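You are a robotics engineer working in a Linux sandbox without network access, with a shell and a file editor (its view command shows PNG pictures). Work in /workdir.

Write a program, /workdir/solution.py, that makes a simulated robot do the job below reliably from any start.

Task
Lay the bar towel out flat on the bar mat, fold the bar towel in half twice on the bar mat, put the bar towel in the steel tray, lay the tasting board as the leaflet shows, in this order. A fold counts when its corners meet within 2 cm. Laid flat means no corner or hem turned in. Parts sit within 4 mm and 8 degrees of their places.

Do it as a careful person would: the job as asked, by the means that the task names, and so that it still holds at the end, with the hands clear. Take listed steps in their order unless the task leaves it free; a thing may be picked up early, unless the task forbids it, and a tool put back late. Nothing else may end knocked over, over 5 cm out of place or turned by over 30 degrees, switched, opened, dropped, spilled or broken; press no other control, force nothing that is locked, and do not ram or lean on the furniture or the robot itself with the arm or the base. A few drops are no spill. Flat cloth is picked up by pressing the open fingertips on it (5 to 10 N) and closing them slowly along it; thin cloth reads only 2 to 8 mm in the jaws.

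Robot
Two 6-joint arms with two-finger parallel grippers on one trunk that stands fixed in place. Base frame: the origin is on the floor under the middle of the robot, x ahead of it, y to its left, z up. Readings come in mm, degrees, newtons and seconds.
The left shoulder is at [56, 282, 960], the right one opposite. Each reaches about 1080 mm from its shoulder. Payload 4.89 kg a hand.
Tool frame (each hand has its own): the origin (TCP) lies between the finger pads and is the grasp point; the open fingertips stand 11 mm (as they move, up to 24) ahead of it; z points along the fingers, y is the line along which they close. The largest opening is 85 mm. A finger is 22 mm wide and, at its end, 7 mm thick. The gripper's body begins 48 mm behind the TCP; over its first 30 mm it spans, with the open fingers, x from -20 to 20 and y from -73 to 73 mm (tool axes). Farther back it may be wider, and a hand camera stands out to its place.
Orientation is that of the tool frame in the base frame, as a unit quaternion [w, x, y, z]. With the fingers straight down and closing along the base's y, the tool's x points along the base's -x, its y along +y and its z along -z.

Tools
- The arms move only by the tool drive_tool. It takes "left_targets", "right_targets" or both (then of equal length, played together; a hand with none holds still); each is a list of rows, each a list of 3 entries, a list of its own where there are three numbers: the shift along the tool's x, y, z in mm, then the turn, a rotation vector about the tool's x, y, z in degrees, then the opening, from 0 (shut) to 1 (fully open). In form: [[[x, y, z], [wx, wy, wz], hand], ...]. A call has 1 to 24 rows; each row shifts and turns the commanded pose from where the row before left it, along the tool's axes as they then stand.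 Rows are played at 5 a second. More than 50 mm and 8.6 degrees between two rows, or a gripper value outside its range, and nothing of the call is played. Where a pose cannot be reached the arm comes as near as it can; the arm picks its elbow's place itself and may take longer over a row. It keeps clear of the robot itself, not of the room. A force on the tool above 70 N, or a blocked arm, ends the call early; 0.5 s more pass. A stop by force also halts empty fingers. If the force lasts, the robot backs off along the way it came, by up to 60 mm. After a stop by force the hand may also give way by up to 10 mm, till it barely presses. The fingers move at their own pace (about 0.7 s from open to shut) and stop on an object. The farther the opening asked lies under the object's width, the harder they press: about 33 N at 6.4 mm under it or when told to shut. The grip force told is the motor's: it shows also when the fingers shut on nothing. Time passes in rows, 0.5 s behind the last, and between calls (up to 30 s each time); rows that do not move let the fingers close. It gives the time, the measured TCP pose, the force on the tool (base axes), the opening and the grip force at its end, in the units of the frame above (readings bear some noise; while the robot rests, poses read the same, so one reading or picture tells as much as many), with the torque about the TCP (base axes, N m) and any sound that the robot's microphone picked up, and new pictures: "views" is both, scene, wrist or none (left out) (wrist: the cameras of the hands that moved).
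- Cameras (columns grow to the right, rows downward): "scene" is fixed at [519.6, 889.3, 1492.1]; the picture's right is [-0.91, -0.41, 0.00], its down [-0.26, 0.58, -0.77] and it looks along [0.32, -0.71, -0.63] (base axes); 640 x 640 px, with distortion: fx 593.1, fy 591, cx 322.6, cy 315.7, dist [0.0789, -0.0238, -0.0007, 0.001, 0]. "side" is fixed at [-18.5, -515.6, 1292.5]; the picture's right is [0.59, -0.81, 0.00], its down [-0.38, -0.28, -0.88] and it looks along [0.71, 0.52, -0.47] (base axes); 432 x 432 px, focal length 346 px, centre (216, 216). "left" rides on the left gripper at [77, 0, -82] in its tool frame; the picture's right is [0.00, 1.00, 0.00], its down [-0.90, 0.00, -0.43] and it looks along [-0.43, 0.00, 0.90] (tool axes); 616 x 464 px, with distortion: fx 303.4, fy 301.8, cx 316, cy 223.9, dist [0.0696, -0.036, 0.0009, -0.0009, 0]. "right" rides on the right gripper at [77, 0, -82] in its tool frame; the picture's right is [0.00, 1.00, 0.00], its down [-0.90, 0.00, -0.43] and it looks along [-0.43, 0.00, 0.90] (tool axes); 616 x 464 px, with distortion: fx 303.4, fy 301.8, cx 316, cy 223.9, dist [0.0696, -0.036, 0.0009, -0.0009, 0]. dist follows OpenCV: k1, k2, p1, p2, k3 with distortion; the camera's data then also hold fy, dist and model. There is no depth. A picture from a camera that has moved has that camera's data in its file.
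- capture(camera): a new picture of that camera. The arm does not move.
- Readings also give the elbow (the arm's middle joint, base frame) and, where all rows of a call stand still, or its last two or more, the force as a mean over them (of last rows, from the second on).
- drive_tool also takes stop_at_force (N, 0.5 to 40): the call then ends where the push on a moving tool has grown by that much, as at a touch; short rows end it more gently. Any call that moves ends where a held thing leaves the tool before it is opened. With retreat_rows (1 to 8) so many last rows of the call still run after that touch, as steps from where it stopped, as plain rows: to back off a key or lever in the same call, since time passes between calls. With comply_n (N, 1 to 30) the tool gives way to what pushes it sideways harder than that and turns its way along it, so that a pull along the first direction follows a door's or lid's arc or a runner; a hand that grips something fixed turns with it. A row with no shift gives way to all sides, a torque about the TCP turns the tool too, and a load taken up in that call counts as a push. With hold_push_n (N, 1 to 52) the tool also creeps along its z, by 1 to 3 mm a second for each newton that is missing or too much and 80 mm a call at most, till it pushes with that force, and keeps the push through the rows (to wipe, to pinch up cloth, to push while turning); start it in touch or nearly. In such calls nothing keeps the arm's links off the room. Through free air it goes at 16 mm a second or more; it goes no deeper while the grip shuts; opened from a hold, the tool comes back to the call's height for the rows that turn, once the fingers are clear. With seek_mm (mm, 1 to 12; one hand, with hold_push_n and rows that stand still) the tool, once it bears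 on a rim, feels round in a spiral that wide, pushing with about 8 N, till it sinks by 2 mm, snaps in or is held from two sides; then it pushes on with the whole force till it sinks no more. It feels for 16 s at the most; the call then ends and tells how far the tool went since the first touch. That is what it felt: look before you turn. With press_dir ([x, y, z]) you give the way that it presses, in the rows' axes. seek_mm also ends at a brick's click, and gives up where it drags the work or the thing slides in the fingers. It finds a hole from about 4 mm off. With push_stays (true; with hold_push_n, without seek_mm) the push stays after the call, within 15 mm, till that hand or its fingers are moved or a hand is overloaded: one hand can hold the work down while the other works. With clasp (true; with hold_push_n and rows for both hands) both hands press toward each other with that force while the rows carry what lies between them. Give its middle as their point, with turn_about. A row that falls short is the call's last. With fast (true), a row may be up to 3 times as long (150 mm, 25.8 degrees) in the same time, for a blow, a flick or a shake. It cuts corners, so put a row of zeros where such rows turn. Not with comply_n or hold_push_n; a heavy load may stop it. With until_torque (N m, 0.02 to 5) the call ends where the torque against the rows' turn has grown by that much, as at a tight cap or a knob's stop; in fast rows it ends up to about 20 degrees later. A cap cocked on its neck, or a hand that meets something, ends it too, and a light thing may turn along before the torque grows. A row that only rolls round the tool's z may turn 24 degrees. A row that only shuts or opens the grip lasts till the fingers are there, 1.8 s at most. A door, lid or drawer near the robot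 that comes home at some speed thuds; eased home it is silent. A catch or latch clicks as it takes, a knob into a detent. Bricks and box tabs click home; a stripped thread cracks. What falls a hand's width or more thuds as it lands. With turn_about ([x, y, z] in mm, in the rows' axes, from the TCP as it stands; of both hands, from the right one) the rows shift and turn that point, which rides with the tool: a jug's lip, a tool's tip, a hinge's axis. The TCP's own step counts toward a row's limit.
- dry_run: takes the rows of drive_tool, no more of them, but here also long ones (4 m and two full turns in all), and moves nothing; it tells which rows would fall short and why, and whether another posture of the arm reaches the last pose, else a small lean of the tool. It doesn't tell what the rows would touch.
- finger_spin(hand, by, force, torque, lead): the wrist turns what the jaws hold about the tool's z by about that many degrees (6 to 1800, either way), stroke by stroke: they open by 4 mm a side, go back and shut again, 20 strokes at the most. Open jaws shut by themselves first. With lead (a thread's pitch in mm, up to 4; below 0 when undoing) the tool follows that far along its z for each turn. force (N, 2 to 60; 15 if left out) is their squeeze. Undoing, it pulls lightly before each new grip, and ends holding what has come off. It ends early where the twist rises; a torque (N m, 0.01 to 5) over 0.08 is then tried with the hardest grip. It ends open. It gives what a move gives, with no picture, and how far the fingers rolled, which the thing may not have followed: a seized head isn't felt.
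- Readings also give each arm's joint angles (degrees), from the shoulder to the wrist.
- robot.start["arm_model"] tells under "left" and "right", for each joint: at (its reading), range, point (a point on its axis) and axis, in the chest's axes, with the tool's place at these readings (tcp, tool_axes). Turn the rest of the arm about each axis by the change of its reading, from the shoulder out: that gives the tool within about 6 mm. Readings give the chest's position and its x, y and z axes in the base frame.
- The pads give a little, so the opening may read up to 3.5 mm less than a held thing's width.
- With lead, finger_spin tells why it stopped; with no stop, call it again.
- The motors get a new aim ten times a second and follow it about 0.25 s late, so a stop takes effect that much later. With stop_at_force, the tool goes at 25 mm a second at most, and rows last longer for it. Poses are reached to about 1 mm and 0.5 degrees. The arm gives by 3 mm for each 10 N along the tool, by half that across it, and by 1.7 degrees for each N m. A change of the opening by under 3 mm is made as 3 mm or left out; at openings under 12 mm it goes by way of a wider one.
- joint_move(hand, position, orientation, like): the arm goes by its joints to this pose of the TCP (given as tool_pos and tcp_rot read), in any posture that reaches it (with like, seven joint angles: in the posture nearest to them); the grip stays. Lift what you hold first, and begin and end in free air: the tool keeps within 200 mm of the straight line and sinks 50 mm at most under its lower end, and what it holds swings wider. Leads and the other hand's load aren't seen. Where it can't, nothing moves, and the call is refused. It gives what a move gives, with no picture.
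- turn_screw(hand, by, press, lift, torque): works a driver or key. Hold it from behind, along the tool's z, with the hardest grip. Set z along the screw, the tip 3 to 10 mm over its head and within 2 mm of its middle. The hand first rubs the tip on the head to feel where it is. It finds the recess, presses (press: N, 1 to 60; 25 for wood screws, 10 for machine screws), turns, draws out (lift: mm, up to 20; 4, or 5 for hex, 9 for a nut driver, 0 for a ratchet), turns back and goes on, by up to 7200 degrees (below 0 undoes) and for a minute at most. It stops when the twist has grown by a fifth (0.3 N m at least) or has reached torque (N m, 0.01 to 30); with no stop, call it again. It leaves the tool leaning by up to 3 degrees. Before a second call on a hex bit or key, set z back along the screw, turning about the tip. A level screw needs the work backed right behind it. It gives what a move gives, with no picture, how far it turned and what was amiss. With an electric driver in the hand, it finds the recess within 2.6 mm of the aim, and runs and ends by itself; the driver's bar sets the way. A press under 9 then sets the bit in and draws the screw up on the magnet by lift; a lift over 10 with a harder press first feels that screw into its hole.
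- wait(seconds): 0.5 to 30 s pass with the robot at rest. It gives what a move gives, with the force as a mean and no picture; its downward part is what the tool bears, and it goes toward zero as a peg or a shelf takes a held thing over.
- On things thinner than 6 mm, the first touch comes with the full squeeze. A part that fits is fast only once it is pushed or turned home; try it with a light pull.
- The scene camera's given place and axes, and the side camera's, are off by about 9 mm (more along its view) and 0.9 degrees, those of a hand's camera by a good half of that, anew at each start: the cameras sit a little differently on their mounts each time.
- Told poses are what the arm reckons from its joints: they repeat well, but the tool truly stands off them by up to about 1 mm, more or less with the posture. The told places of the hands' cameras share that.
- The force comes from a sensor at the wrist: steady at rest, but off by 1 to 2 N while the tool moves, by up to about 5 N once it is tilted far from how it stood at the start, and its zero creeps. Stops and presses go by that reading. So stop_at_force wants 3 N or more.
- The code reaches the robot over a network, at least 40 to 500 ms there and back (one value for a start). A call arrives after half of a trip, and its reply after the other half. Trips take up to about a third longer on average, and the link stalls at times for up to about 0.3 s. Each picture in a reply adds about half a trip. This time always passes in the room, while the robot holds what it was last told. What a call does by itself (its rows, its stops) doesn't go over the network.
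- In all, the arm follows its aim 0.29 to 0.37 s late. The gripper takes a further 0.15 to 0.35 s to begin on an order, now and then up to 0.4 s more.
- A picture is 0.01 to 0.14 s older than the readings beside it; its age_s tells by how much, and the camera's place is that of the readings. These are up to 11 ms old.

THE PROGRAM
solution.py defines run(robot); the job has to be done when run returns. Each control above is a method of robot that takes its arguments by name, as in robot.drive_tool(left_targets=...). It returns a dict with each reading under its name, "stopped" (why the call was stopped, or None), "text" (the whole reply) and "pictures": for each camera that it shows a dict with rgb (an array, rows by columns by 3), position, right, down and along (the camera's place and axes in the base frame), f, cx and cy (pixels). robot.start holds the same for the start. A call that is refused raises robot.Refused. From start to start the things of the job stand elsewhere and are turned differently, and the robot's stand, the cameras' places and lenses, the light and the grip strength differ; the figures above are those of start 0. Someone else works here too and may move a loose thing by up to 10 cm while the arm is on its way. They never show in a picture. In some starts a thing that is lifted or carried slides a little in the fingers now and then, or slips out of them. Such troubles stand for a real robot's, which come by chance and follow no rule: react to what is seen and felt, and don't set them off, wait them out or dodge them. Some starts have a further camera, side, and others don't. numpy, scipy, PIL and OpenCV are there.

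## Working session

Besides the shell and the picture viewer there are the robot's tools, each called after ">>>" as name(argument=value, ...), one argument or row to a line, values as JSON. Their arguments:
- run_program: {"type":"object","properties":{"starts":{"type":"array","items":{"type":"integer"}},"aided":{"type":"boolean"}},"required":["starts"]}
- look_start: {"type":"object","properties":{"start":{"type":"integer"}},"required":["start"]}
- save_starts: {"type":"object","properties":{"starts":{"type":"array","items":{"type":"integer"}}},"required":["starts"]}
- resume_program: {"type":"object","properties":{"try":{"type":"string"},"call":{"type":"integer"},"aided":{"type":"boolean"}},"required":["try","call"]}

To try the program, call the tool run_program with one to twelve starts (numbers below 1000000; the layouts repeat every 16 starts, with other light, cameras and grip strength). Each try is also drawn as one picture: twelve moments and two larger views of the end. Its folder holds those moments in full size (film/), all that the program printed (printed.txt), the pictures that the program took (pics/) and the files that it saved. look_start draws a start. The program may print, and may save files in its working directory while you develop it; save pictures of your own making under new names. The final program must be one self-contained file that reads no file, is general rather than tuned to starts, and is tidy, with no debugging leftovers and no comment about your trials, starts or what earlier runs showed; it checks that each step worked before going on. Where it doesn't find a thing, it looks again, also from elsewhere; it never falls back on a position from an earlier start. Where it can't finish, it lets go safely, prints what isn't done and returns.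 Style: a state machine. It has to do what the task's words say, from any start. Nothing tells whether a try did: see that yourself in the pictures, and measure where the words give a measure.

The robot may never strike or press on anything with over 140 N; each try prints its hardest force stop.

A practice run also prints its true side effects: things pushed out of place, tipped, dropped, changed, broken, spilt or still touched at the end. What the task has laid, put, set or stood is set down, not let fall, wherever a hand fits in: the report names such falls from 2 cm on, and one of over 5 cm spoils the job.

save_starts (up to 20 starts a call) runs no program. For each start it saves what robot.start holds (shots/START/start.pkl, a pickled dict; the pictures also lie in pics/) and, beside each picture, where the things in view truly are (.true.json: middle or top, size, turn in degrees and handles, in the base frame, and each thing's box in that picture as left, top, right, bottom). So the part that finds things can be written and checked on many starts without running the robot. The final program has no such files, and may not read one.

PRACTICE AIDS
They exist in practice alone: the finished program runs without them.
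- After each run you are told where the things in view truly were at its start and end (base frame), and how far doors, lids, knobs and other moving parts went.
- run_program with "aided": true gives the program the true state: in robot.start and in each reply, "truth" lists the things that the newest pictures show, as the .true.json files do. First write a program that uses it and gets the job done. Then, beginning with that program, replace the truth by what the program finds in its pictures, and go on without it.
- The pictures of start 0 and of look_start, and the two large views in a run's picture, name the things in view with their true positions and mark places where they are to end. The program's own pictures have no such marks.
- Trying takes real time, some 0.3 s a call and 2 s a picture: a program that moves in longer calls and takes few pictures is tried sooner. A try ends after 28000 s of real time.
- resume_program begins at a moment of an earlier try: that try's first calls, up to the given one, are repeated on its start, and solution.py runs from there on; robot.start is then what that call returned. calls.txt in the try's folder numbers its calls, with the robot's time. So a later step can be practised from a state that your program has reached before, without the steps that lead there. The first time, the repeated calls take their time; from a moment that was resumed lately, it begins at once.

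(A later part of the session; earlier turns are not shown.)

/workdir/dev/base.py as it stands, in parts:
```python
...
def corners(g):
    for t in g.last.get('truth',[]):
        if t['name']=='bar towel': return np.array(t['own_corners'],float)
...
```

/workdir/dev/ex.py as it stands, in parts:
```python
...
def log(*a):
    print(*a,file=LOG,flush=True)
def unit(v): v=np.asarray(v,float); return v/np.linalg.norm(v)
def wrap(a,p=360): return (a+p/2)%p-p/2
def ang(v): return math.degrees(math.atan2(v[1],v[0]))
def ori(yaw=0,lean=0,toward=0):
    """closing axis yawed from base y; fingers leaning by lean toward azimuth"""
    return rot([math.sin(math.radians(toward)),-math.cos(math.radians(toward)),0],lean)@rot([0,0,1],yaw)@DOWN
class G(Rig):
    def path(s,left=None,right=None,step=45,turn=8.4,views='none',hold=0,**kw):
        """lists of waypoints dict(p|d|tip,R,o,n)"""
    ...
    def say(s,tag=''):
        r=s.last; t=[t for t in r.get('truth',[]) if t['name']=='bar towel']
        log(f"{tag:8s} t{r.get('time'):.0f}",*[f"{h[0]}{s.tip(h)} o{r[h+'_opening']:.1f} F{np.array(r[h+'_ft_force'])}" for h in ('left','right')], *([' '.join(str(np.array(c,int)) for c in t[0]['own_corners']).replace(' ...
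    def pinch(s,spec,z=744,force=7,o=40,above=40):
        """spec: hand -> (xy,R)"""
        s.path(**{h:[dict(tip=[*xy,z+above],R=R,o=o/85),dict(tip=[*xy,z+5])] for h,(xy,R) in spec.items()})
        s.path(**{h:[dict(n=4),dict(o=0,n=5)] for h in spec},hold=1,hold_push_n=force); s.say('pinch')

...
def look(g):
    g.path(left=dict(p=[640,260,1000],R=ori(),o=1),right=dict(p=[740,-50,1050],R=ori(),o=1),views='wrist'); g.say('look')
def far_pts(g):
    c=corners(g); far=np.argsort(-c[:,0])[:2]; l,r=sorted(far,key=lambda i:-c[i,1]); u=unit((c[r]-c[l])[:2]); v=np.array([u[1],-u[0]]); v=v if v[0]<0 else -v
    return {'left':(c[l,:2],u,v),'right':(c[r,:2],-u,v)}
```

```bash
cd /workdir && ls && ls runs | head -50 && cat solution.py && cat dev/base.py && cat dev/ex.py
```

```text
dev
pics
runs
shots
solution.py
start0
view
002_start0
003_start10
003_start13
003_start14
003_start4
004_start16
004_start17
004_start18
004_start19
004_start20
004_start21
004_start22
004_start23
005_start24
005_start25
005_start26
005_start27
005_start28
005_start29
005_start30
005_start31
005_start32
005_start33
import sys,os,time
sys.path.insert(0,'/workdir/dev')
from ex import *
def run(robot):
    g=G(robot); t0=time.time(); V=run_no()%2; v0=(3,9)[V]; log('v0',v0)
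    g.path(right=dict(d=[0,-60,0]))
    grab2(g,far_pts(g),v0=v0)
    yy=np.linalg.norm(g.tip('left')-g.tip('right'))/2
    both=lambda L:dict(left=[dict(tip=[x,yy-10,z],R=ori()) for x,z in L],right=[dict(tip=[x,-yy-10,z],R=ori()) for x,z in L])
    g.path(**both([(840,850),(740,1020),(640,1020)]),hold=2,views='both'); g.say('hang')
    g.path(**both([(650,990),(850,790),(905,749)]),step=25,views='wrist'); g.say('laid')
    U={'left':np.array([0,-1.]),'right':np.array([0,1.])}
    drop2(g,U); look(g)
    c=corners(g); xn=np.sort(c[:,0])[:2].mean(); xf=np.sort(c[:,0])[2:].mean()
    g.path(right=dict(d=[0,-60,0]))
    grab2(g,far_pts(g),v0=v0)
    l,r=g.tip('left'),g.tip('right'); m=(xn+xf)/2; H=(xf-xn)/2
    arc=[(m+H*math.cos(a),749+0.8*H*math.sin(a)) for a in np.radians([30,60,90,120,150])]+[(xn+v0,752)]
    g.path(left=[dict(tip=[x,l[1],z],n=2) for x,z in arc],right=[dict(tip=[x,r[1],z],n=2) for x,z in arc],views='both'); g.say('folded')
    drop2(g,U); look(g)
    log('real',time.time()-t0)
import math, time
import numpy as np, cv2
from scipy.spatial.transform import Rotation as Rot

def quat_R(q): return Rot.from_quat([q[1],q[2],q[3],q[0]]).as_matrix()
def R_quat(R):
    x,y,z,w=Rot.from_matrix(R).as_quat(); return [float(w),float(x),float(y),float(z)]
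def rot(axis,deg):
    a=np.asarray(axis,float); return Rot.from_rotvec(a/np.linalg.norm(a)*math.radians(deg)).as_matrix()
DOWN=np.diag([-1.,1.,-1.])
def down(yaw=0,tilt=0,roll=0):
    return rot([0,0,1],yaw)@rot([0,1,0],-tilt)@rot([1,0,0],roll)@DOWN

class Rig:
    def __init__(s,robot):
        s.r=robot; s.last=robot.start; s.grip={}; s.pose={}
        s.take(robot.start)
        for h in ('left','right'): s.grip[h]=1.0 if robot.start[h+'_opening']>80 else 0.0
    def take(s,rep):
        s.last=rep
        for h in ('left','right'):
            if h+'_tool_pos' in rep: s.pose[h]=(np.array(rep[h+'_tool_pos'],float),quat_R(rep[h+'_tcp_rot']))
        return rep
    def move(s,left=None,right=None,step=40,turn=8,views='none',n=None,hold=0,**kw):
        goals={h:g for h,g in (('left',left),('right',right)) if g is not None}
        N=1; G={}
        for h,g in goals.items():
            p0,R0=s.pose[h]
            p=p0 if g.get('p') is None else np.array(g['p'],float)
            if 'd' in g: p=p0+np.array(g['d'],float)
            R=g.get('R',R0); o=g.get('o',s.grip[h])
            rv=Rot.from_matrix(R0.T@R).as_rotvec()
            N=max(N,math.ceil(np.linalg.norm(p-p0)/step),math.ceil(np.degrees(np.linalg.norm(rv))/turn))
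            G[h]=(p0,R0,p,rv,s.grip[h],o)
        N=max(N,n or 1); rows={}
        for h,(p0,R0,p,rv,o0,o) in G.items():
            L=[]
            for i in range(N):
                Ri=R0@Rot.from_rotvec(rv*i/N).as_matrix()
                L.append([(Ri.T@(p-p0)/N).tolist(),(np.degrees(rv)/N).tolist(),float(o0+(o-o0)*(i+1)/N)])
            L+= [[[0,0,0],[0,0,0],float(o)]]*hold
            rows[h]=L; s.grip[h]=o
        N+=hold
        for i in range(0,N,24):
            a={h+'_targets':L[i:i+24] for h,L in rows.items()}
            v=views if i+24>=N else 'none'
            rep=s.take(s.r.drive_tool(views=v,**a,**kw))
            if rep['stopped']: print('STOPPED',rep['stopped']); break
        return rep
    def say(s,tag=''):
        r=s.last
        print(tag,'t',r.get('time'),*[f"| {h[0]} {r[h+'_tool_pos']} F{r[h+'_ft_force']} o{r[h+'_opening']} g{r[h+'_grip_force']}" for h in ('left','right') if h+'_tool_pos' in r])
        for t in r.get('truth',[]) if isinstance(r.get('truth'),list) else []:
            if t['name']=='bar towel': print('    ',{k:v for k,v in t.items() if k not in('name','box','corners')})

class Kin:
    def __init__(s,start,hand):
        m=start['arm_model'][hand]; keep=[i for i,r in enumerate(m['range']) if r[1]>r[0]]
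        s.keep=keep
        C=np.array(start['chest axes'],float).T; c=np.array(start['chest position'],float)
        s.at=np.array(m['at'])[keep]; s.rng=np.array(m['range'])[keep]
        s.pt=np.array(m['point'])[keep]@C.T+c; s.ax=np.array(m['axis'])[keep]@C.T
        s.ax/=np.linalg.norm(s.ax,axis=1)[:,None]
        s.tcp=C@np.array(m['tcp'])+c; s.R=Rot.from_matrix(C@np.array(m['tool_axes']).T).as_matrix()
    def fk(s,q):
        R=np.eye(3); t=np.zeros(3); P=[];A=[]
        for i in range(6):
            P.append(R@s.pt[i]+t); A.append(R@s.ax[i])
            Ri=cv2.Rodrigues(s.ax[i]*math.radians(q[i]-s.at[i]))[0]
            t=t+R@(s.pt[i]-Ri@s.pt[i]); R=R@Ri
        return R@s.tcp+t,R@s.R,np.array(P),np.array(A)
    def ik(s,p,R,q=None):
        q=np.array(s.at if q is None else q,float)
        for it in range(60):
            p1,R1,P,A=s.fk(q)
            e=np.r_[p-p1,300*cv2.Rodrigues(R@R1.T)[0].ravel()]
            if np.linalg.norm(e)<0.05: break
            J=np.vstack([np.cross(A,p1-P).T,300*A.T])
            d=np.degrees(np.linalg.solve(J.T@J+25*np.eye(6),J.T@e))
            q=np.clip(q+d*min(1,20/np.abs(d).max()),s.rng[:,0]+2,s.rng[:,1]-2)
        return q,float(np.linalg.norm(e))

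import os
def start_no(): return int(os.getcwd().split('start')[-1].split('_')[0])
def corners(g):
    for t in g.last.get('truth',[]):
        if t['name']=='bar towel': return np.array(t['own_corners'],float)
def pinch(g,h,xy,R,o=0.4,z=744,above=40,force=6):
    zt=R[:,2]; tip=np.array([xy[0],xy[1],z]); p=tip-22*zt
    g.move(**{h:dict(p=p+[0,0,above],R=R,o=o)})
    g.move(**{h:dict(p=p+[0,0,8])})
    g.move(**{h:dict(p=p+[0,0,-12])},stop_at_force=4,step=5)
    r=g.move(**{h:dict(o=0)},n=5,hold=1,hold_push_n=force); g.say('pinch')
    return r
from base import *
import json
np.set_printoptions(precision=0,suppress=True)
LOG=open('log.txt','a') if 'runs' in os.getcwd() else None
def log(*a):
    print(*a,file=LOG,flush=True)
def unit(v): v=np.asarray(v,float); return v/np.linalg.norm(v)
def wrap(a,p=360): return (a+p/2)%p-p/2
def ang(v): return math.degrees(math.atan2(v[1],v[0]))
def ori(yaw=0,lean=0,toward=0):
    """closing axis yawed from base y; fingers leaning by lean toward azimuth"""
    return rot([math.sin(math.radians(toward)),-math.cos(math.radians(toward)),0],lean)@rot([0,0,1],yaw)@DOWN
class G(Rig):
    def path(s,left=None,right=None,step=45,turn=8.4,views='none',hold=0,**kw):
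        """lists of waypoints dict(p|d|tip,R,o,n)"""
        W={h:(w if isinstance(w,list) else [w]) for h,w in (('left',left),('right',right)) if w is not None}
        cur={h:list(s.pose[h]) for h in W}; rows={h:[] for h in W}
        for k in range(max(len(w) for w in W.values())):
            N=1;seg={}
            for h in W:
                g=W[h][k] if k<len(W[h]) else {}
                p0,R0=cur[h]; R=g.get('R',R0)
                p=np.array(g['p'],float) if 'p' in g else np.array(g['tip'],float)-23*R[:,2] if 'tip' in g else p0+np.array(g.get('d',[0,0,0]),float)
                rv=Rot.from_matrix(R0.T@R).as_rotvec()
                N=max(N,g.get('n',1),math.ceil(np.linalg.norm(p-p0)/g.get('step',step)),math.ceil(np.degrees(np.linalg.norm(rv))/turn))
                seg[h]=(p0,R0,p,rv,s.grip[h],g.get('o',s.grip[h])); cur[h]=[p,R]
            for h,(p0,R0,p,rv,o0,o) in seg.items():
                for i in range(N):
                    Ri=R0@Rot.from_rotvec(rv*i/N).as_matrix()
                    rows[h].append([(Ri.T@(p-p0)/N).tolist(),(np.degrees(rv)/N).tolist(),float(o0+(o-o0)*(i+1)/N)])
                s.grip[h]=o
        for h in W: rows[h]+=[[[0,0,0],[0,0,0],float(s.grip[h])]]*hold
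        N=len(rows[h])
        for i in range(0,N,24):
            rep=s.take(s.r.drive_tool(views=views if i+24>=N else 'none',**{h+'_targets':L[i:i+24] for h,L in rows.items()},**kw))
            ex=[l for l in rep['text'].split('\n') if not l.startswith(('time','left_','right_','chest','left joints','right joints'))]
            if ex and not('as was asked' in ex[0] and len(ex)==1): log('   !!',ex)
            if rep['stopped']: break
        return rep
    def tip(s,h): p,R=s.pose[h]; return p+23*R[:,2]
    def say(s,tag=''):
        r=s.last; t=[t for t in r.get('truth',[]) if t['name']=='bar towel']
        log(f"{tag:8s} t{r.get('time'):.0f}",*[f"{h[0]}{s.tip(h)} o{r[h+'_opening']:.1f} F{np.array(r[h+'_ft_force'])}" for h in ('left','right')], *([' '.join(str(np.array(c,int)) for c in t[0]['own_corners']).replace('  ',' '),t[0]['lies_open'],t[0]['top_z']] if t else []))
    def pinch(s,spec,z=744,force=7,o=40,above=40):
        """spec: hand -> (xy,R)"""
        s.path(**{h:[dict(tip=[*xy,z+above],R=R,o=o/85),dict(tip=[*xy,z+5])] for h,(xy,R) in spec.items()})
        s.path(**{h:[dict(n=4),dict(o=0,n=5)] for h in spec},hold=1,hold_push_n=force); s.say('pinch')

def held(g,h): return g.last[h+'_opening']>0.6
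def aided_flat(g):
    g.path(left=dict(p=[560,330,1050]),right=dict(p=[850,-285,900]))
    for i in range(3):
        g.pinch({'right':([884+4*i,-292],ori(0))},z=740,o=45+5*i)
        g.path(right=dict(d=[0,0,80]))
        if held(g,'right'): break
    Rl=ori(-45,62,-45)
    g.path(right=[dict(tip=[830,-270,1050]),dict(tip=[725,-100,1215])],left=[dict(p=[560,200,950],R=Rl),dict(p=[590,60,900])],hold=6,views='wrist'); g.say('hang')
    for i in range(3):
        c=corners(g); p=c[1]+unit(g.tip('right')-c[1])*16-8*Rl[:,2]
        g.path(left=dict(p=p-Rl[:,2]*70,o=0.7),hold=2,views='wrist')
        c=corners(g); p=c[1]+unit(g.tip('right')-c[1])*16-8*Rl[:,2]
        g.path(left=[dict(p=p),dict(o=0,n=3)],hold=3,views='wrist'); g.say('airgrip')
        if held(g,'left'): break
    g.path(left=[dict(tip=[780,60,900],R=ori(-70,30,-60)),dict(tip=[900,165,1000],R=ori(-90,15,-30))],right=[dict(tip=[780,-150,1100]),dict(tip=[900,-165,1000],R=ori(0,15,30))]); g.say('diag')
    g.path(left=dict(d=[0,40,0]),right=dict(d=[0,-40,0]),stop_at_force=3,step=5); g.say('taut')
    yy=(g.tip('left')[1]-g.tip('right')[1])/2-5
    g.path(left=[dict(tip=[900,yy,960]),dict(tip=[680,yy,752])],right=[dict(tip=[900,-yy,960]),dict(tip=[680,-yy,752])],step=28); g.say('W')
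    g.path(right=[dict(o=0.5,n=3),dict(n=2),dict(d=[0,0,60]),dict(p=[720,-120,1050],R=ori(),o=1)],views='wrist'); g.say('Wlook')
    for i in range(3):
        c=corners(g); k=2; u=unit((c[1]-c[k])[:2]); v=unit((c[3]-c[k])[:2]); v=unit(v-u*(u@v)); O=45+8*i
        yr=wrap(ang(u)-90,180)
        g.pinch({'right':(c[k,:2]+u*(O/2+12)+v*(10+3*i),ori(yr))},o=O)
        g.path(right=dict(d=[0,0,50]))
        if held(g,'right'): break
    g.path(left=[dict(d=[0,0,120]),dict(tip=[900,110,1030],R=ori(-90,20,-20))],right=[dict(d=[0,0,70]),dict(tip=[900,-110,1030],R=ori(0,20,20))]); g.say('edge')
    g.path(left=dict(d=[0,50,0]),right=dict(d=[0,-50,0]),stop_at_force=3,step=5); g.say('taut')
    yy=(g.tip('left')[1]-g.tip('right')[1])/2-4
    g.path(left=[dict(tip=[935,yy,1000]),dict(tip=[720,yy,790],R=ori(-90,20,-20)),dict(tip=[660,yy,750],R=ori(-90,25,0))],right=[dict(tip=[935,-yy,1000]),dict(tip=[720,-yy,790],R=ori(0,10,20)),dict(tip=[660,-yy,749],R=ori())],step=28); g.say('laid')
    g.path(right=[dict(n=3),dict(o=O/85,d=[0,-O/2,0],n=6)],hold_push_n=5)
    g.path(left=[dict(o=0.4,n=3),dict(d=[0,0,60]),dict(p=[640,260,1000],R=ori(),o=1)],right=[dict(d=[0,0,20]),dict(d=[0,0,60]),dict(p=[740,-70,1050],R=ori(),o=1)],views='wrist'); g.say('look')

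def run_no(): return int(os.path.basename(os.getcwd()).split('_')[0])
def grab2(g,pts,O=35,tail=8,v0=4,F=6,z=744):
    """pts: hand -> (corner xy, u along edge, v into cloth)"""
    R={h:ori(wrap(ang(u)-90,180)) for h,(c,u,v) in pts.items()}
    g.path(**{h:[dict(tip=[*(c+u*(O/2+tail)+v*v0),z+45],R=R[h],o=O/85),dict(tip=[*(c+u*(O/2+tail)+v*v0),z+5])] for h,(c,u,v) in pts.items()},views='wrist')
    g.path(**{h:[dict(n=3),dict(o=0,n=6,d=[*(u*O/2),0])] for h,(c,u,v) in pts.items()},hold=2,hold_push_n=F); g.say('pinch')
def drop2(g,us,O=35,F=4,extra=0):
    g.path(**{h:[dict(n=3),dict(o=O/85,n=6,d=[*(-u*(O/2+extra)),0])] for h,u in us.items()},hold=1,hold_push_n=F); g.say('reverse')
    g.path(**{h:dict(d=[0,0,60],n=2) for h in us},views='wrist')
def look(g):
    g.path(left=dict(p=[640,260,1000],R=ori(),o=1),right=dict(p=[740,-50,1050],R=ori(),o=1),views='wrist'); g.say('look')
def far_pts(g):
    c=corners(g); far=np.argsort(-c[:,0])[:2]; l,r=sorted(far,key=lambda i:-c[i,1]); u=unit((c[r]-c[l])[:2]); v=np.array([u[1],-u[0]]); v=v if v[0]<0 else -v
    return {'left':(c[l,:2],u,v),'right':(c[r,:2],-u,v)}
```

```bash
cd /workdir && cat dev/mont.py dev/pick.py && ls shots/0 shots/0/pics && cat shots/0/pics/*scene.true.json | head -150
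```

```text
import sys,os
from PIL import Image,ImageDraw
def mont(files,out,cols=3,scale=1.0,crop=None):
    ims=[]
    for f in files:
        im=Image.open(f).convert('RGB')
        if crop: im=im.crop(crop)
        if scale!=1: im=im.resize((int(im.width*scale),int(im.height*scale)),Image.LANCZOS)
        ImageDraw.Draw(im).text((3,3),'/'.join(f.split('/')[-3::2]),fill=(255,255,0)); ims.append(im)
    w=max(i.width for i in ims); h=max(i.height for i in ims); rows=-(-len(ims)//cols)
    M=Image.new('RGB',(w*min(cols,len(ims)),h*rows))
    for k,i in enumerate(ims): M.paste(i,((k%cols)*w,(k//cols)*h))
    M.save(out)
if __name__=='__main__':
    a=sys.argv[1:]; o={}
    while a[0].startswith('-'):
        k=a.pop(0); v=a.pop(0)
        if k=='-c': o['cols']=int(v)
        if k=='-s': o['scale']=float(v)
        if k=='-r': o['crop']=tuple(map(int,v.split(',')))
        if k=='-o': o['out']=v
    o.setdefault('out','/workdir/view/m.png'); mont(a,**o)
import sys,glob
sys.path.insert(0,'/workdir/dev')
from mont import mont
# usage: pick.py run starts(comma|all) cam:index[,cam:index] [scale] [cols] [crop]
run,starts,specs=sys.argv[1:4]
ds=sorted(glob.glob(f'/workdir/runs/{run}_*'),key=lambda d:int(d.split('start')[-1].split('_')[0])) if starts=='all' else [glob.glob(f'/workdir/runs/{run}_*start{s}')[0] for s in starts.split(',')]
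fs=[]
for d in ds:
    for sp in specs.split(','):
        c,i=sp.split(':'); L=sorted(glob.glob(f'{d}/pics/*_{c}.png'))
        try: fs.append(L[int(i)])
        except IndexError: fs.append(L[0])
a=sys.argv[4:]
mont(fs,'/workdir/view/m.png',scale=float(a[0]) if a else 0.6,cols=int(a[1]) if len(a)>1 else len(specs.split(',')),crop=tuple(map(int,a[2].split(','))) if len(a)>2 else None)
shots/0:
pics
start.pkl

shots/0/pics:
000_left.json
000_left.png
000_left.true.json
000_right.json
000_right.png
000_right.true.json
000_scene.json
000_scene.png
000_scene.true.json
000_side.json
000_side.png
000_side.true.json
{"time_s": 0.0, "things": [{"name": "bar towel", "centre": [945.0, -341.0, 761.0], "corners": [[973.0, -240.0, 746.0], [872.0, -274.0, 741.0], [936.0, -432.0, 753.0], [985.0, -422.0, 744.0]], "top_z": 805.0, "own_corners": [[885.0, -362.0, 741.0], [950.0, -431.0, 759.0], [985.0, -422.0, 744.0], [872.0, -274.0, 741.0]], "lies_open": 0.2, "box": [343, 178, 398, 229]}, {"name": "bar mat", "top": [800.0, -10.0, 744.0], "size": [430.0, 370.0], "yaw": -90.0}, {"name": "towel tray", "top": [725.0, -375.0, 744.0], "size": [234.0, 184.0], "yaw": -90.0}, {"name": "yellow taster glass", "centre": [897.0, 330.0, 776.0], "size": [47.0, 47.0, 72.0], "yaw": -69.0, "tilt": 0, "foot_top_z": [740.0, 812.0], "box": [239, 360, 270, 409]}, {"name": "yellow name block", "centre": [850.0, 413.0, 756.0], "size": [45.0, 13.0, 32.0], "yaw": -92.0, "tilt": 0, "foot_top_z": [740.0, 772.0], "box": [245, 422, 268, 459]}, {"name": "red taster glass", "centre": [783.0, 565.0, 776.0], "size": [47.0, 47.0, 72.0], "yaw": -75.0, "tilt": 0, "foot_top_z": [740.0, 812.0], "box": [221, 502, 261, 564]}, {"name": "red name block", "centre": [839.0, 244.0, 756.0], "size": [45.0, 13.0, 32.0], "yaw": -122.0,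 "tilt": 0, "foot_top_z": [740.0, 772.0], "box": [297, 357, 323, 384]}, {"name": "black taster glass", "centre": [905.0, 250.0, 776.0], "size": [47.0, 47.0, 72.0], "yaw": -104.0, "tilt": 0, "foot_top_z": [740.0, 812.0], "box": [259, 329, 288, 376]}, {"name": "black name block", "centre": [809.0, 465.0, 756.0], "size": [45.0, 13.0, 32.0], "yaw": -112.0, "tilt": 0, "foot_top_z": [740.0, 772.0], "box": [248, 458, 278, 494]}, {"name": "blue taster glass", "centre": [928.0, 400.0, 776.0], "size": [47.0, 47.0, 72.0], "yaw": -86.0, "tilt": 0, "foot_top_z": [740.0, 812.0], "box": [198, 383, 232, 435]}, {"name": "blue name block", "centre": [807.0, 364.0, 756.0], "size": [45.0, 13.0, 32.0], "yaw": -97.0, "tilt": 0, "foot_top_z": [740.0, 772.0], "box": [284, 409, 307, 444]}, {"name": "tasting board", "centre": [705.0, 370.0, 755.0], "size": [270.0, 110.0, 30.0], "yaw": -90.0, "tilt": 0, "foot_top_z": [740.0, 770.0], "box": [281, 379, 418, 549]}, {"name": "steel tray", "centre": [725.0, -375.0, 751.0], "size": [240.0, 190.0, 22.0], "yaw": -90.0, "tilt": 0, "foot_top_z": [740.0, 762.0], "box": [412, 185, 485, 253]}]}
```

View /workdir/start0/pics/000_scene.png

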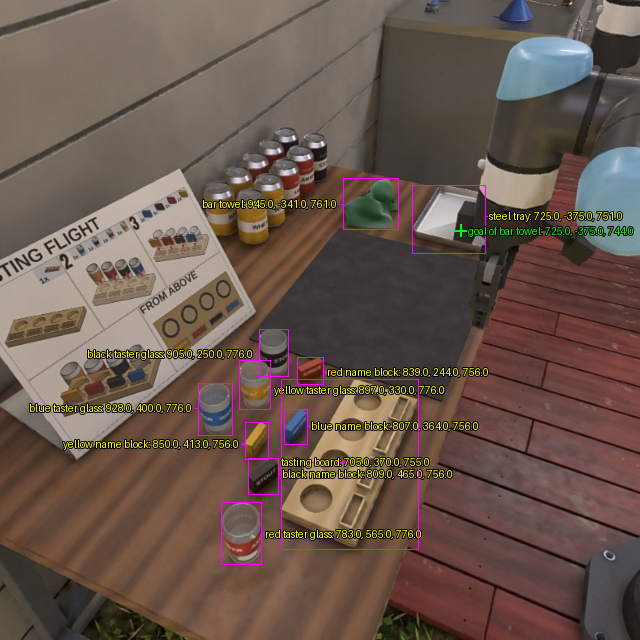

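>>> resume_program(
  try="005_start30",
  call=21,
  aided=true,
)

```text
start 30: the program ran to its end; ended at 120 s after 15 calls; force stops 0; side effects: none; picture: runs/006_start30/film.png
truly, at the start (base frame, mm): bar towel middle [945.0, -341.0, 761.0], its own corners [[885.0, -362.0, 741.0], [950.0, -431.0, 759.0], [985.0, -422.0, 744.0], [872.0, -274.0, 741.0]], 20% lying open; bar mat top [800.0, -10.0, 744.0], turned -90.0 degrees; towel tray top [725.0, -375.0, 744.0], turned -90.0 degrees; yellow taster glass middle [914.0, 320.0, 776.0], turned -91.0 degrees; yellow name block middle [810.0, 396.0, 756.0], turned -79.0 degrees; red taster glass middle [912.0, 545.0, 776.0], turned -81.0 degrees; red name block middle [857.0, 290.0, 756.0], turned -104.0 degrees; black taster glass middle [921.0, 257.0, 776.0], turned -91.0 degrees; black name block middle [795.0, 516.0, 756.0], turned -79.0 degrees; blue taster glass middle [911.0, 400.0, 776.0], turned -94.0 degrees; blue name block middle [808.0, 289.0, 756.0], turned -110.0 degrees; tasting board middle [705.0, 370.0, 755.0], turned -90.0 degrees; steel tray middle [725.0, -375.0, 751.0], turned -90.0 degrees
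truly, at the end (base frame, mm): bar towel middle [684.0, -9.0, 750.0], its own corners [[675.0, 151.0, 749.0], [653.0, 152.0, 745.0], [674.0, -182.0, 745.0], [683.0, -150.0, 756.0]], 39% lying open; bar mat top [800.0, -10.0, 744.0], turned -90.0 degrees; towel tray top [725.0, -375.0, 744.0], turned -90.0 degrees; yellow taster glass middle [914.0, 320.0, 776.0], turned -91.0 degrees; yellow name block middle [810.0, 396.0, 756.0], turned -79.0 degrees; red taster glass middle [912.0, 545.0, 776.0], turned -81.0 degrees; red name block middle [857.0, 290.0, 756.0], turned -104.0 degrees; black taster glass middle [921.0, 257.0, 776.0], turned -91.0 degrees; black name block middle [795.0, 516.0, 756.0], turned -79.0 degrees; blue taster glass middle [911.0, 400.0, 776.0], turned -94.0 degrees; blue name block middle [808.0, 289.0, 756.0], turned -110.0 degrees; tasting board middle [705.0, 370.0, 755.0], turned -90.0 degrees; steel tray middle [725.0, -375.0, 751.0], turned -90.0 degrees
```

>>> resume_program(
  try="005_start30",
  call=21,
  aided=true,
)

```text
start 30: the program ran to its end; ended at 120 s after 15 calls; force stops 0; side effects: none; picture: runs/007_start30/film.png
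truly, at the start (base frame, mm): bar towel middle [945.0, -341.0, 761.0], its own corners [[885.0, -362.0, 741.0], [950.0, -431.0, 759.0], [985.0, -422.0, 744.0], [872.0, -274.0, 741.0]], 20% lying open; bar mat top [800.0, -10.0, 744.0], turned -90.0 degrees; towel tray top [725.0, -375.0, 744.0], turned -90.0 degrees; yellow taster glass middle [914.0, 320.0, 776.0], turned -91.0 degrees; yellow name block middle [810.0, 396.0, 756.0], turned -79.0 degrees; red taster glass middle [912.0, 545.0, 776.0], turned -81.0 degrees; red name block middle [857.0, 290.0, 756.0], turned -104.0 degrees; black taster glass middle [921.0, 257.0, 776.0], turned -91.0 degrees; black name block middle [795.0, 516.0, 756.0], turned -79.0 degrees; blue taster glass middle [911.0, 400.0, 776.0], turned -94.0 degrees; blue name block middle [808.0, 289.0, 756.0], turned -110.0 degrees; tasting board middle [705.0, 370.0, 755.0], turned -90.0 degrees; steel tray middle [725.0, -375.0, 751.0], turned -90.0 degrees
truly, at the end (base frame, mm): bar towel middle [691.0, -13.0, 751.0], its own corners [[678.0, 148.0, 749.0], [663.0, 151.0, 745.0], [672.0, -184.0, 745.0], [689.0, -153.0, 749.0]], 40% lying open; bar mat top [800.0, -10.0, 744.0], turned -90.0 degrees; towel tray top [725.0, -375.0, 744.0], turned -90.0 degrees; yellow taster glass middle [914.0, 320.0, 776.0], turned -91.0 degrees; yellow name block middle [810.0, 396.0, 756.0], turned -79.0 degrees; red taster glass middle [912.0, 545.0, 776.0], turned -81.0 degrees; red name block middle [857.0, 290.0, 756.0], turned -104.0 degrees; black taster glass middle [921.0, 257.0, 776.0], turned -91.0 degrees; black name block middle [795.0, 516.0, 756.0], turned -79.0 degrees; blue taster glass middle [911.0, 400.0, 776.0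], turned -94.0 degrees; blue name block middle [808.0, 289.0, 756.0], turned -110.0 degrees; tasting board middle [705.0, 370.0, 755.0], turned -90.0 degrees; steel tray middle [725.0, -375.0, 751.0], turned -90.0 degrees
```

```bash
cd /workdir; cat runs/006_start30/log.txt; cat runs/007_start30/log.txt; ls runs/006_start30/pics; python3 dev/mont.py -c 4 -s 0.6 $(ls runs/006_start30/pics/*_right.png | tail -8) $(ls runs/006_start30/pics/*_scene.png | tail -4)
```

```text
v0 3
pinch    t86 l[832. 122. 747.] o2.0 F[-0.  4.  5.] r[ 845. -130.  747.] o2.0 F[ 0. -4.  6.] [834 134 744] [702 129 753] [ 685 -187 758] [ 849 -144 745] 0.74 761.0
hang     t89 l[ 639.  115. 1016.] o2.0 F[ 0.  0. -0.] r[ 640. -136. 1017.] o2.4 F[ 0.  0. -0.] [ 642 125 1003] [656 138 799] [ 602 -185 808] [ 644 -137 1001] 0.18 1027.0
laid     t93 l[905. 115. 749.] o2.0 F[-0.  0.  0.] r[ 906. -137.  749.] o2.4 F[-0.  1. -0.] [907 128 745] [653 151 745] [ 678 -177 745] [ 896 -138 745] 0.9 772.0
reverse  t96 l[905. 132. 746.] o35.2 F[ 0. -2.  2.] r[ 906. -153.  745.] o35.6 F[-0.  3.  3.] [907 155 744] [653 151 745] [ 678 -177 745] [ 896 -162 745] 0.96 773.0
look     t100 l[642. 261. 977.] o85.2 F[-0. -0.  0.] r[ 741.  -51. 1028.] o85.2 F[ 1.  0. -0.] [907 155 745] [653 151 745] [ 678 -177 745] [ 895 -161 745] 0.96 772.0
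pinch    t109 l[901. 112. 747.] o2.4 F[-1.  5.  7.] r[ 894. -120.  746.] o2.4 F[ 0. -4.  6.] [906 125 744] [653 151 745] [ 680 -177 745] [ 904 -147 745] 0.9 773.0
folded   t113 l[668. 111. 749.] o2.4 F[-0.  1.  4.] r[ 668. -119.  751.] o2.4 F[ 1. -0.  3.] [677 123 746] [653 152 745] [ 674 -182 747] [ 674 -142 756] 0.37 784.0
reverse  t116 l[668. 129. 748.] o35.6 F[ 0. -2.  3.] r[ 667. -136.  748.] o36.0 F[0. 2. 4.] [677 154 746] [653 152 745] [ 674 -182 745] [ 681 -151 748] 0.37 783.0
look     t120 l[640. 260. 978.] o85.2 F[-0.  0.  0.] r[ 741.  -49. 1027.] o85.2 F[ 0.  0. -1.] [675 151 749] [653 152 745] [ 674 -182 745] [ 683 -150 756] 0.39 782.0
real 111.18557524681091
v0 9
pinch    t86 l[826. 122. 747.] o2.4 F[-2.  4.  6.] r[ 839. -130.  747.] o2.4 F[ 1. -3.  6.] [835 137 745] [702 129 754] [ 686 -186 758] [ 850 -144 745] 0.73 760.0
hang     t89 l[ 639.  115. 1017.] o2.4 F[-0.  0.  0.] r[ 640. -135. 1017.] o2.4 F[ 0.  0. -0.] [ 648 115 1000] [625 141 810] [ 611 -186 823] [ 649 -142 1003] 0.19 1029.0
laid     t94 l[904. 115. 748.] o2.4 F[-0.  0.  0.] r[ 906. -136.  750.] o2.4 F[-0. -0.  0.] [910 127 745] [663 149 745] [ 665 -179 745] [ 903 -137 745] 0.92 762.0
reverse  t96 l[904. 132. 746.] o35.2 F[-0. -2.  4.] r[ 906. -153.  746.] o35.2 F[0. 3. 3.] [911 157 744] [663 149 745] [ 666 -180 745] [ 903 -161 744] 0.98 755.0
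look     t100 l[642. 258. 978.] o85.2 F[-0.  0. -0.] r[ 741.  -51. 1028.] o85.2 F[-0.  0. -0.] [911 155 745] [663 149 745] [ 666 -180 745] [ 902 -160 745] 0.98 755.0
pinch    t109 l[900. 113. 747.] o2.4 F[0. 4. 6.] r[ 894. -119.  746.] o4.0 F[-0. -3.  7.] [910 125 744] [663 149 745] [ 670 -183 745] [ 912 -146 745] 0.92 759.0
folded   t113 l[673. 113. 749.] o2.4 F[-0. -0.  2.] r[ 673. -119.  750.] o2.0 F[0. 0. 2.] [684 127 747] [663 151 745] [ 672 -184 745] [ 682 -131 747] 0.37 775.0
reverse  t116 l[673. 131. 747.] o35.6 F[ 0. -1.  2.] r[ 673. -136.  747.] o34.8 F[0. 2. 4.] [682 154 746] [663 151 745] [ 672 -184 745] [ 682 -160 747] 0.38 770.0
look     t120 l[642. 258. 977.] o85.2 F[-0.  0.  0.] r[ 740.  -49. 1027.] o84.8 F[ 0.  0. -0.] [678 148 749] [663 151 745] [ 672 -184 745] [ 689 -153 749] 0.4 777.0
real 113.82609844207764
031_left.json
031_left.png
031_right.json
031_right.png
034_left.json
034_left.png
034_right.json
034_right.png
037_left.json
037_left.png
037_right.json
037_right.png
037_scene.json
037_scene.png
038_left.json
038_left.png
038_right.json
038_right.png
041_left.json
041_left.png
041_right.json
041_right.png
042_left.json
042_left.png
042_right.json
042_right.png
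045_left.json
045_left.png
045_right.json
045_right.png
048_left.json
048_left.png
048_right.json
048_right.png
048_scene.json
048_scene.png
050_left.json
050_left.png
050_right.json
050_right.png
051_left.json
051_left.png
051_right.json
051_right.png
```

View /workdir/view/m.png

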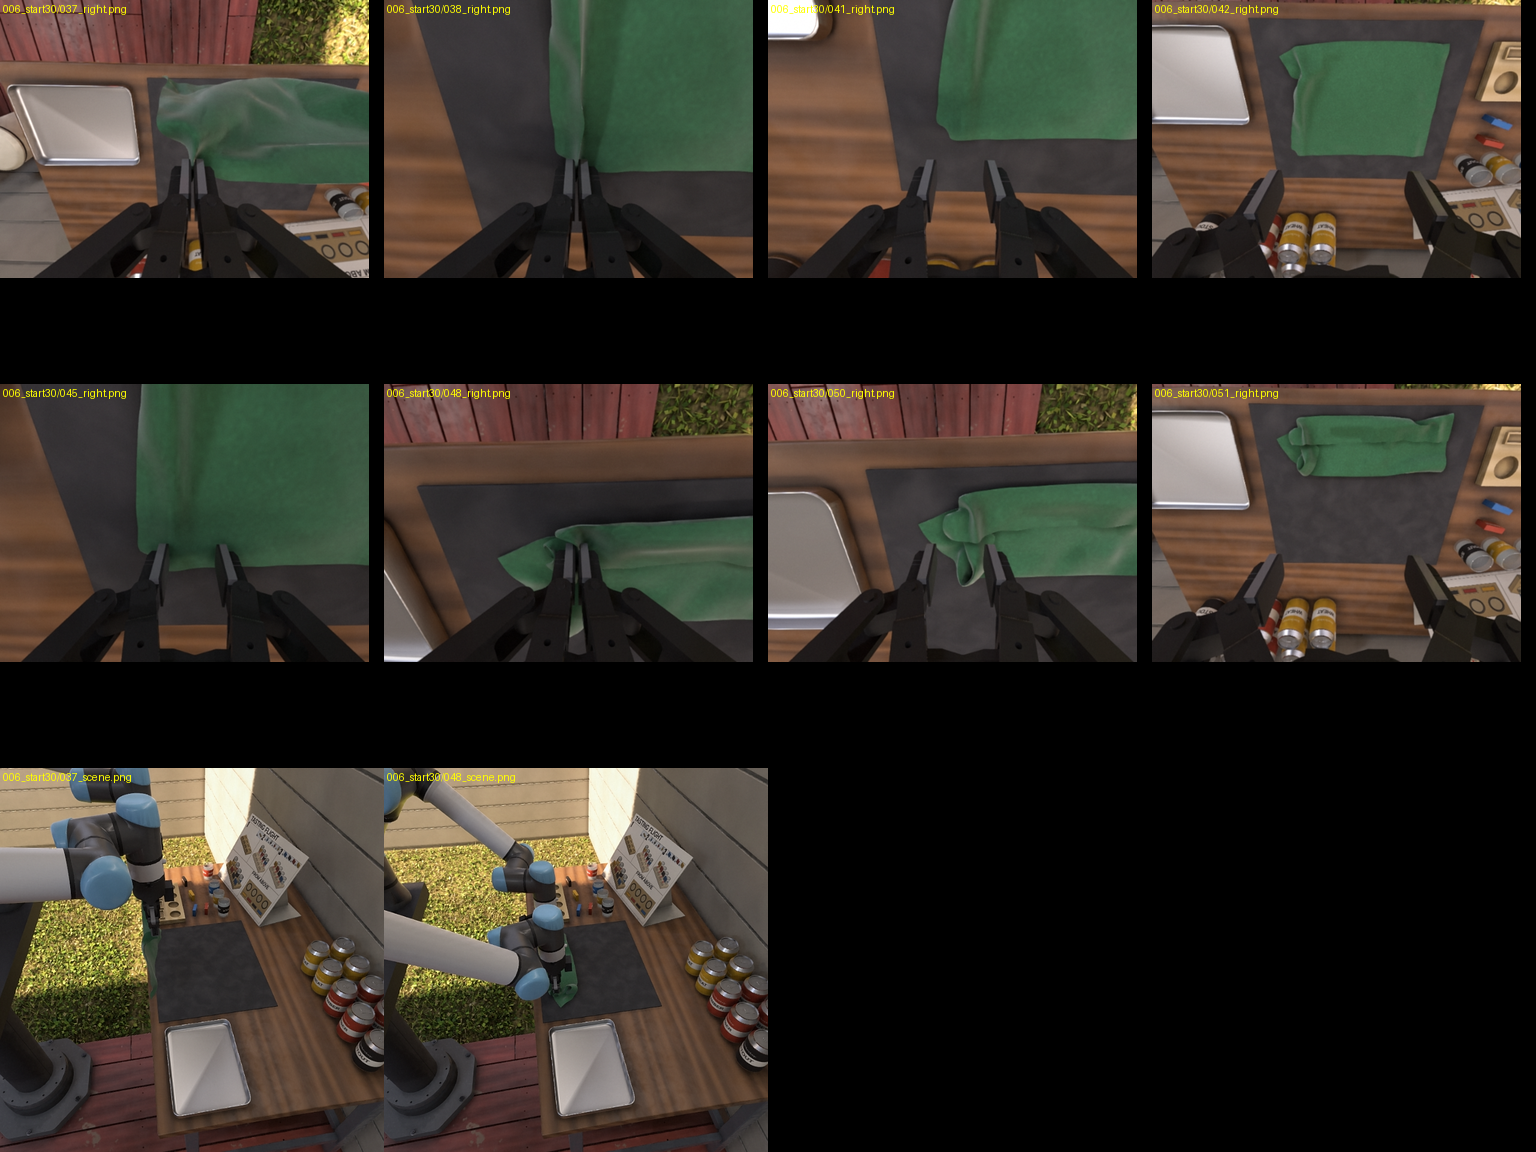

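```bash
cd /workdir && cat runs/007_start30/calls.txt | cut -c1-150 | tail -18; cat > solution.py <<'EOF'
import sys,os,time
sys.path.insert(0,'/workdir/dev')
from ex import *
def run(robot):
    g=G(robot); t0=time.time()
    P=far_pts(g)
    g.path(**{h:[dict(tip=[*(c+u*12+v*16),800],R=ori(),o=0),dict(tip=[*(c+u*12+v*16),749])] for h,(c,u,v) in P.items()})
    g.path(**{h:[dict(n=3),dict(n=5,d=[*(-u*12),0])] for h,(c,u,v) in P.items()},hold=1,hold_push_n=3,views='wrist'); g.say('stretch')
    g.path(**{h:dict(d=[0,0,60]) for h in P}); look(g)
    c=corners(g); o=np.argsort(-c[:,1]); L=c[o[:2],:2].mean(0); R=c[o[2:],:2].mean(0); u=unit(R-L)
    a=ang(u)
    g.pinch({'left':(L+u*14,ori(wrap(a,180) if wrap(a,180)<0 else wrap(a,180)-180)),'right':(R-u*14,ori(wrap(a,180) if wrap(a,180)>0 else wrap(a,180)+180))},o=35,force=6)
    yy=np.linalg.norm(L-R)/2-14
    both=lambda L:dict(left=[dict(tip=[x,yy-10,z],R=ori(-90,l,180)) for x,z,l in L],right=[dict(tip=[x,-yy-10,z],R=ori(90,l,180)) for x,z,l in L])
    g.path(**both([(780,800,0),(740,890,0),(700,890,0)]),hold=2,step=30,views='both'); g.say('hang')
    g.path(**both([(720,865,0),(800,785,0),(850,752,0)]),step=20,views='both'); g.say('laid')
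    g.path(left=[dict(o=0.3,n=3),dict(n=2),dict(d=[10,0,60])],right=[dict(o=0.3,n=3),dict(n=2),dict(d=[10,0,60])],views='wrist'); look(g)
    c=corners(g); m=c[:,:2].mean(0)
    g.pinch({'right':([m[0]+52,m[1]],ori())},o=45,force=9,z=748)
    g.path(right=[dict(d=[0,0,60]),dict(tip=[790,-70,930]),dict(tip=[790,-110,930])],hold=2,step=30,views='both'); g.say('hang2')
    g.path(right=[dict(tip=[790,-90,905]),dict(tip=[790,20,795]),dict(tip=[790,80,756])],step=20,views='both'); g.say('laid2')
    g.path(right=[dict(o=0.4,n=3),dict(n=2),dict(d=[0,10,60])],views='wrist'); look(g)
    log('real',time.time()-t0)
EOF
```

```text
19 73.0 s drive_tool
20 75.5 s drive_tool
21 79.5 s drive_tool
22 80.8 s drive_tool
23 83.2 s drive_tool
24 86.1 s drive_tool
25 89.3 s drive_tool
26 93.5 s drive_tool
27 96.2 s drive_tool
28 97.3 s drive_tool
29 100.4 s drive_tool
30 102.4 s drive_tool
31 105.7 s drive_tool
32 109.2 s drive_tool
33 113.2 s drive_tool
34 115.9 s drive_tool
35 117.0 s drive_tool
36 119.7 s drive_tool
```

>>> resume_program(
  try="007_start30",
  call=29,
  aided=true,
)

```text
start 30: the program ran to its end; ended at 161 s after 16 calls; force stops 0; side effects: none; picture: runs/008_start30/film.png
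truly, at the start (base frame, mm): bar towel middle [945.0, -341.0, 761.0], its own corners [[885.0, -362.0, 741.0], [950.0, -431.0, 759.0], [985.0, -422.0, 744.0], [872.0, -274.0, 741.0]], 20% lying open; bar mat top [800.0, -10.0, 744.0], turned -90.0 degrees; towel tray top [725.0, -375.0, 744.0], turned -90.0 degrees; yellow taster glass middle [914.0, 320.0, 776.0], turned -91.0 degrees; yellow name block middle [810.0, 396.0, 756.0], turned -79.0 degrees; red taster glass middle [912.0, 545.0, 776.0], turned -81.0 degrees; red name block middle [857.0, 290.0, 756.0], turned -104.0 degrees; black taster glass middle [921.0, 257.0, 776.0], turned -91.0 degrees; black name block middle [795.0, 516.0, 756.0], turned -79.0 degrees; blue taster glass middle [911.0, 400.0, 776.0], turned -94.0 degrees; blue name block middle [808.0, 289.0, 756.0], turned -110.0 degrees; tasting board middle [705.0, 370.0, 755.0], turned -90.0 degrees; steel tray middle [725.0, -375.0, 751.0], turned -90.0 degrees
truly, at the end (base frame, mm): bar towel middle [771.0, 4.0, 759.0], its own corners [[757.0, -26.0, 745.0], [743.0, 8.0, 746.0], [740.0, -104.0, 745.0], [778.0, -85.0, 745.0]], 24% lying open; bar mat top [800.0, -10.0, 744.0], turned -90.0 degrees; towel tray top [725.0, -375.0, 744.0], turned -90.0 degrees; yellow taster glass middle [914.0, 320.0, 776.0], turned -91.0 degrees; yellow name block middle [810.0, 396.0, 756.0], turned -79.0 degrees; red taster glass middle [912.0, 545.0, 776.0], turned -81.0 degrees; red name block middle [857.0, 290.0, 756.0], turned -104.0 degrees; black taster glass middle [921.0, 257.0, 776.0], turned -91.0 degrees; black name block middle [795.0, 516.0, 756.0], turned -79.0 degrees; blue taster glass middle [911.0, 400.0, 776.0], turned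 -94.0 degrees; blue name block middle [808.0, 289.0, 756.0], turned -110.0 degrees; tasting board middle [705.0, 370.0, 755.0], turned -90.0 degrees; steel tray middle [725.0, -375.0, 751.0], turned -90.0 degrees
```

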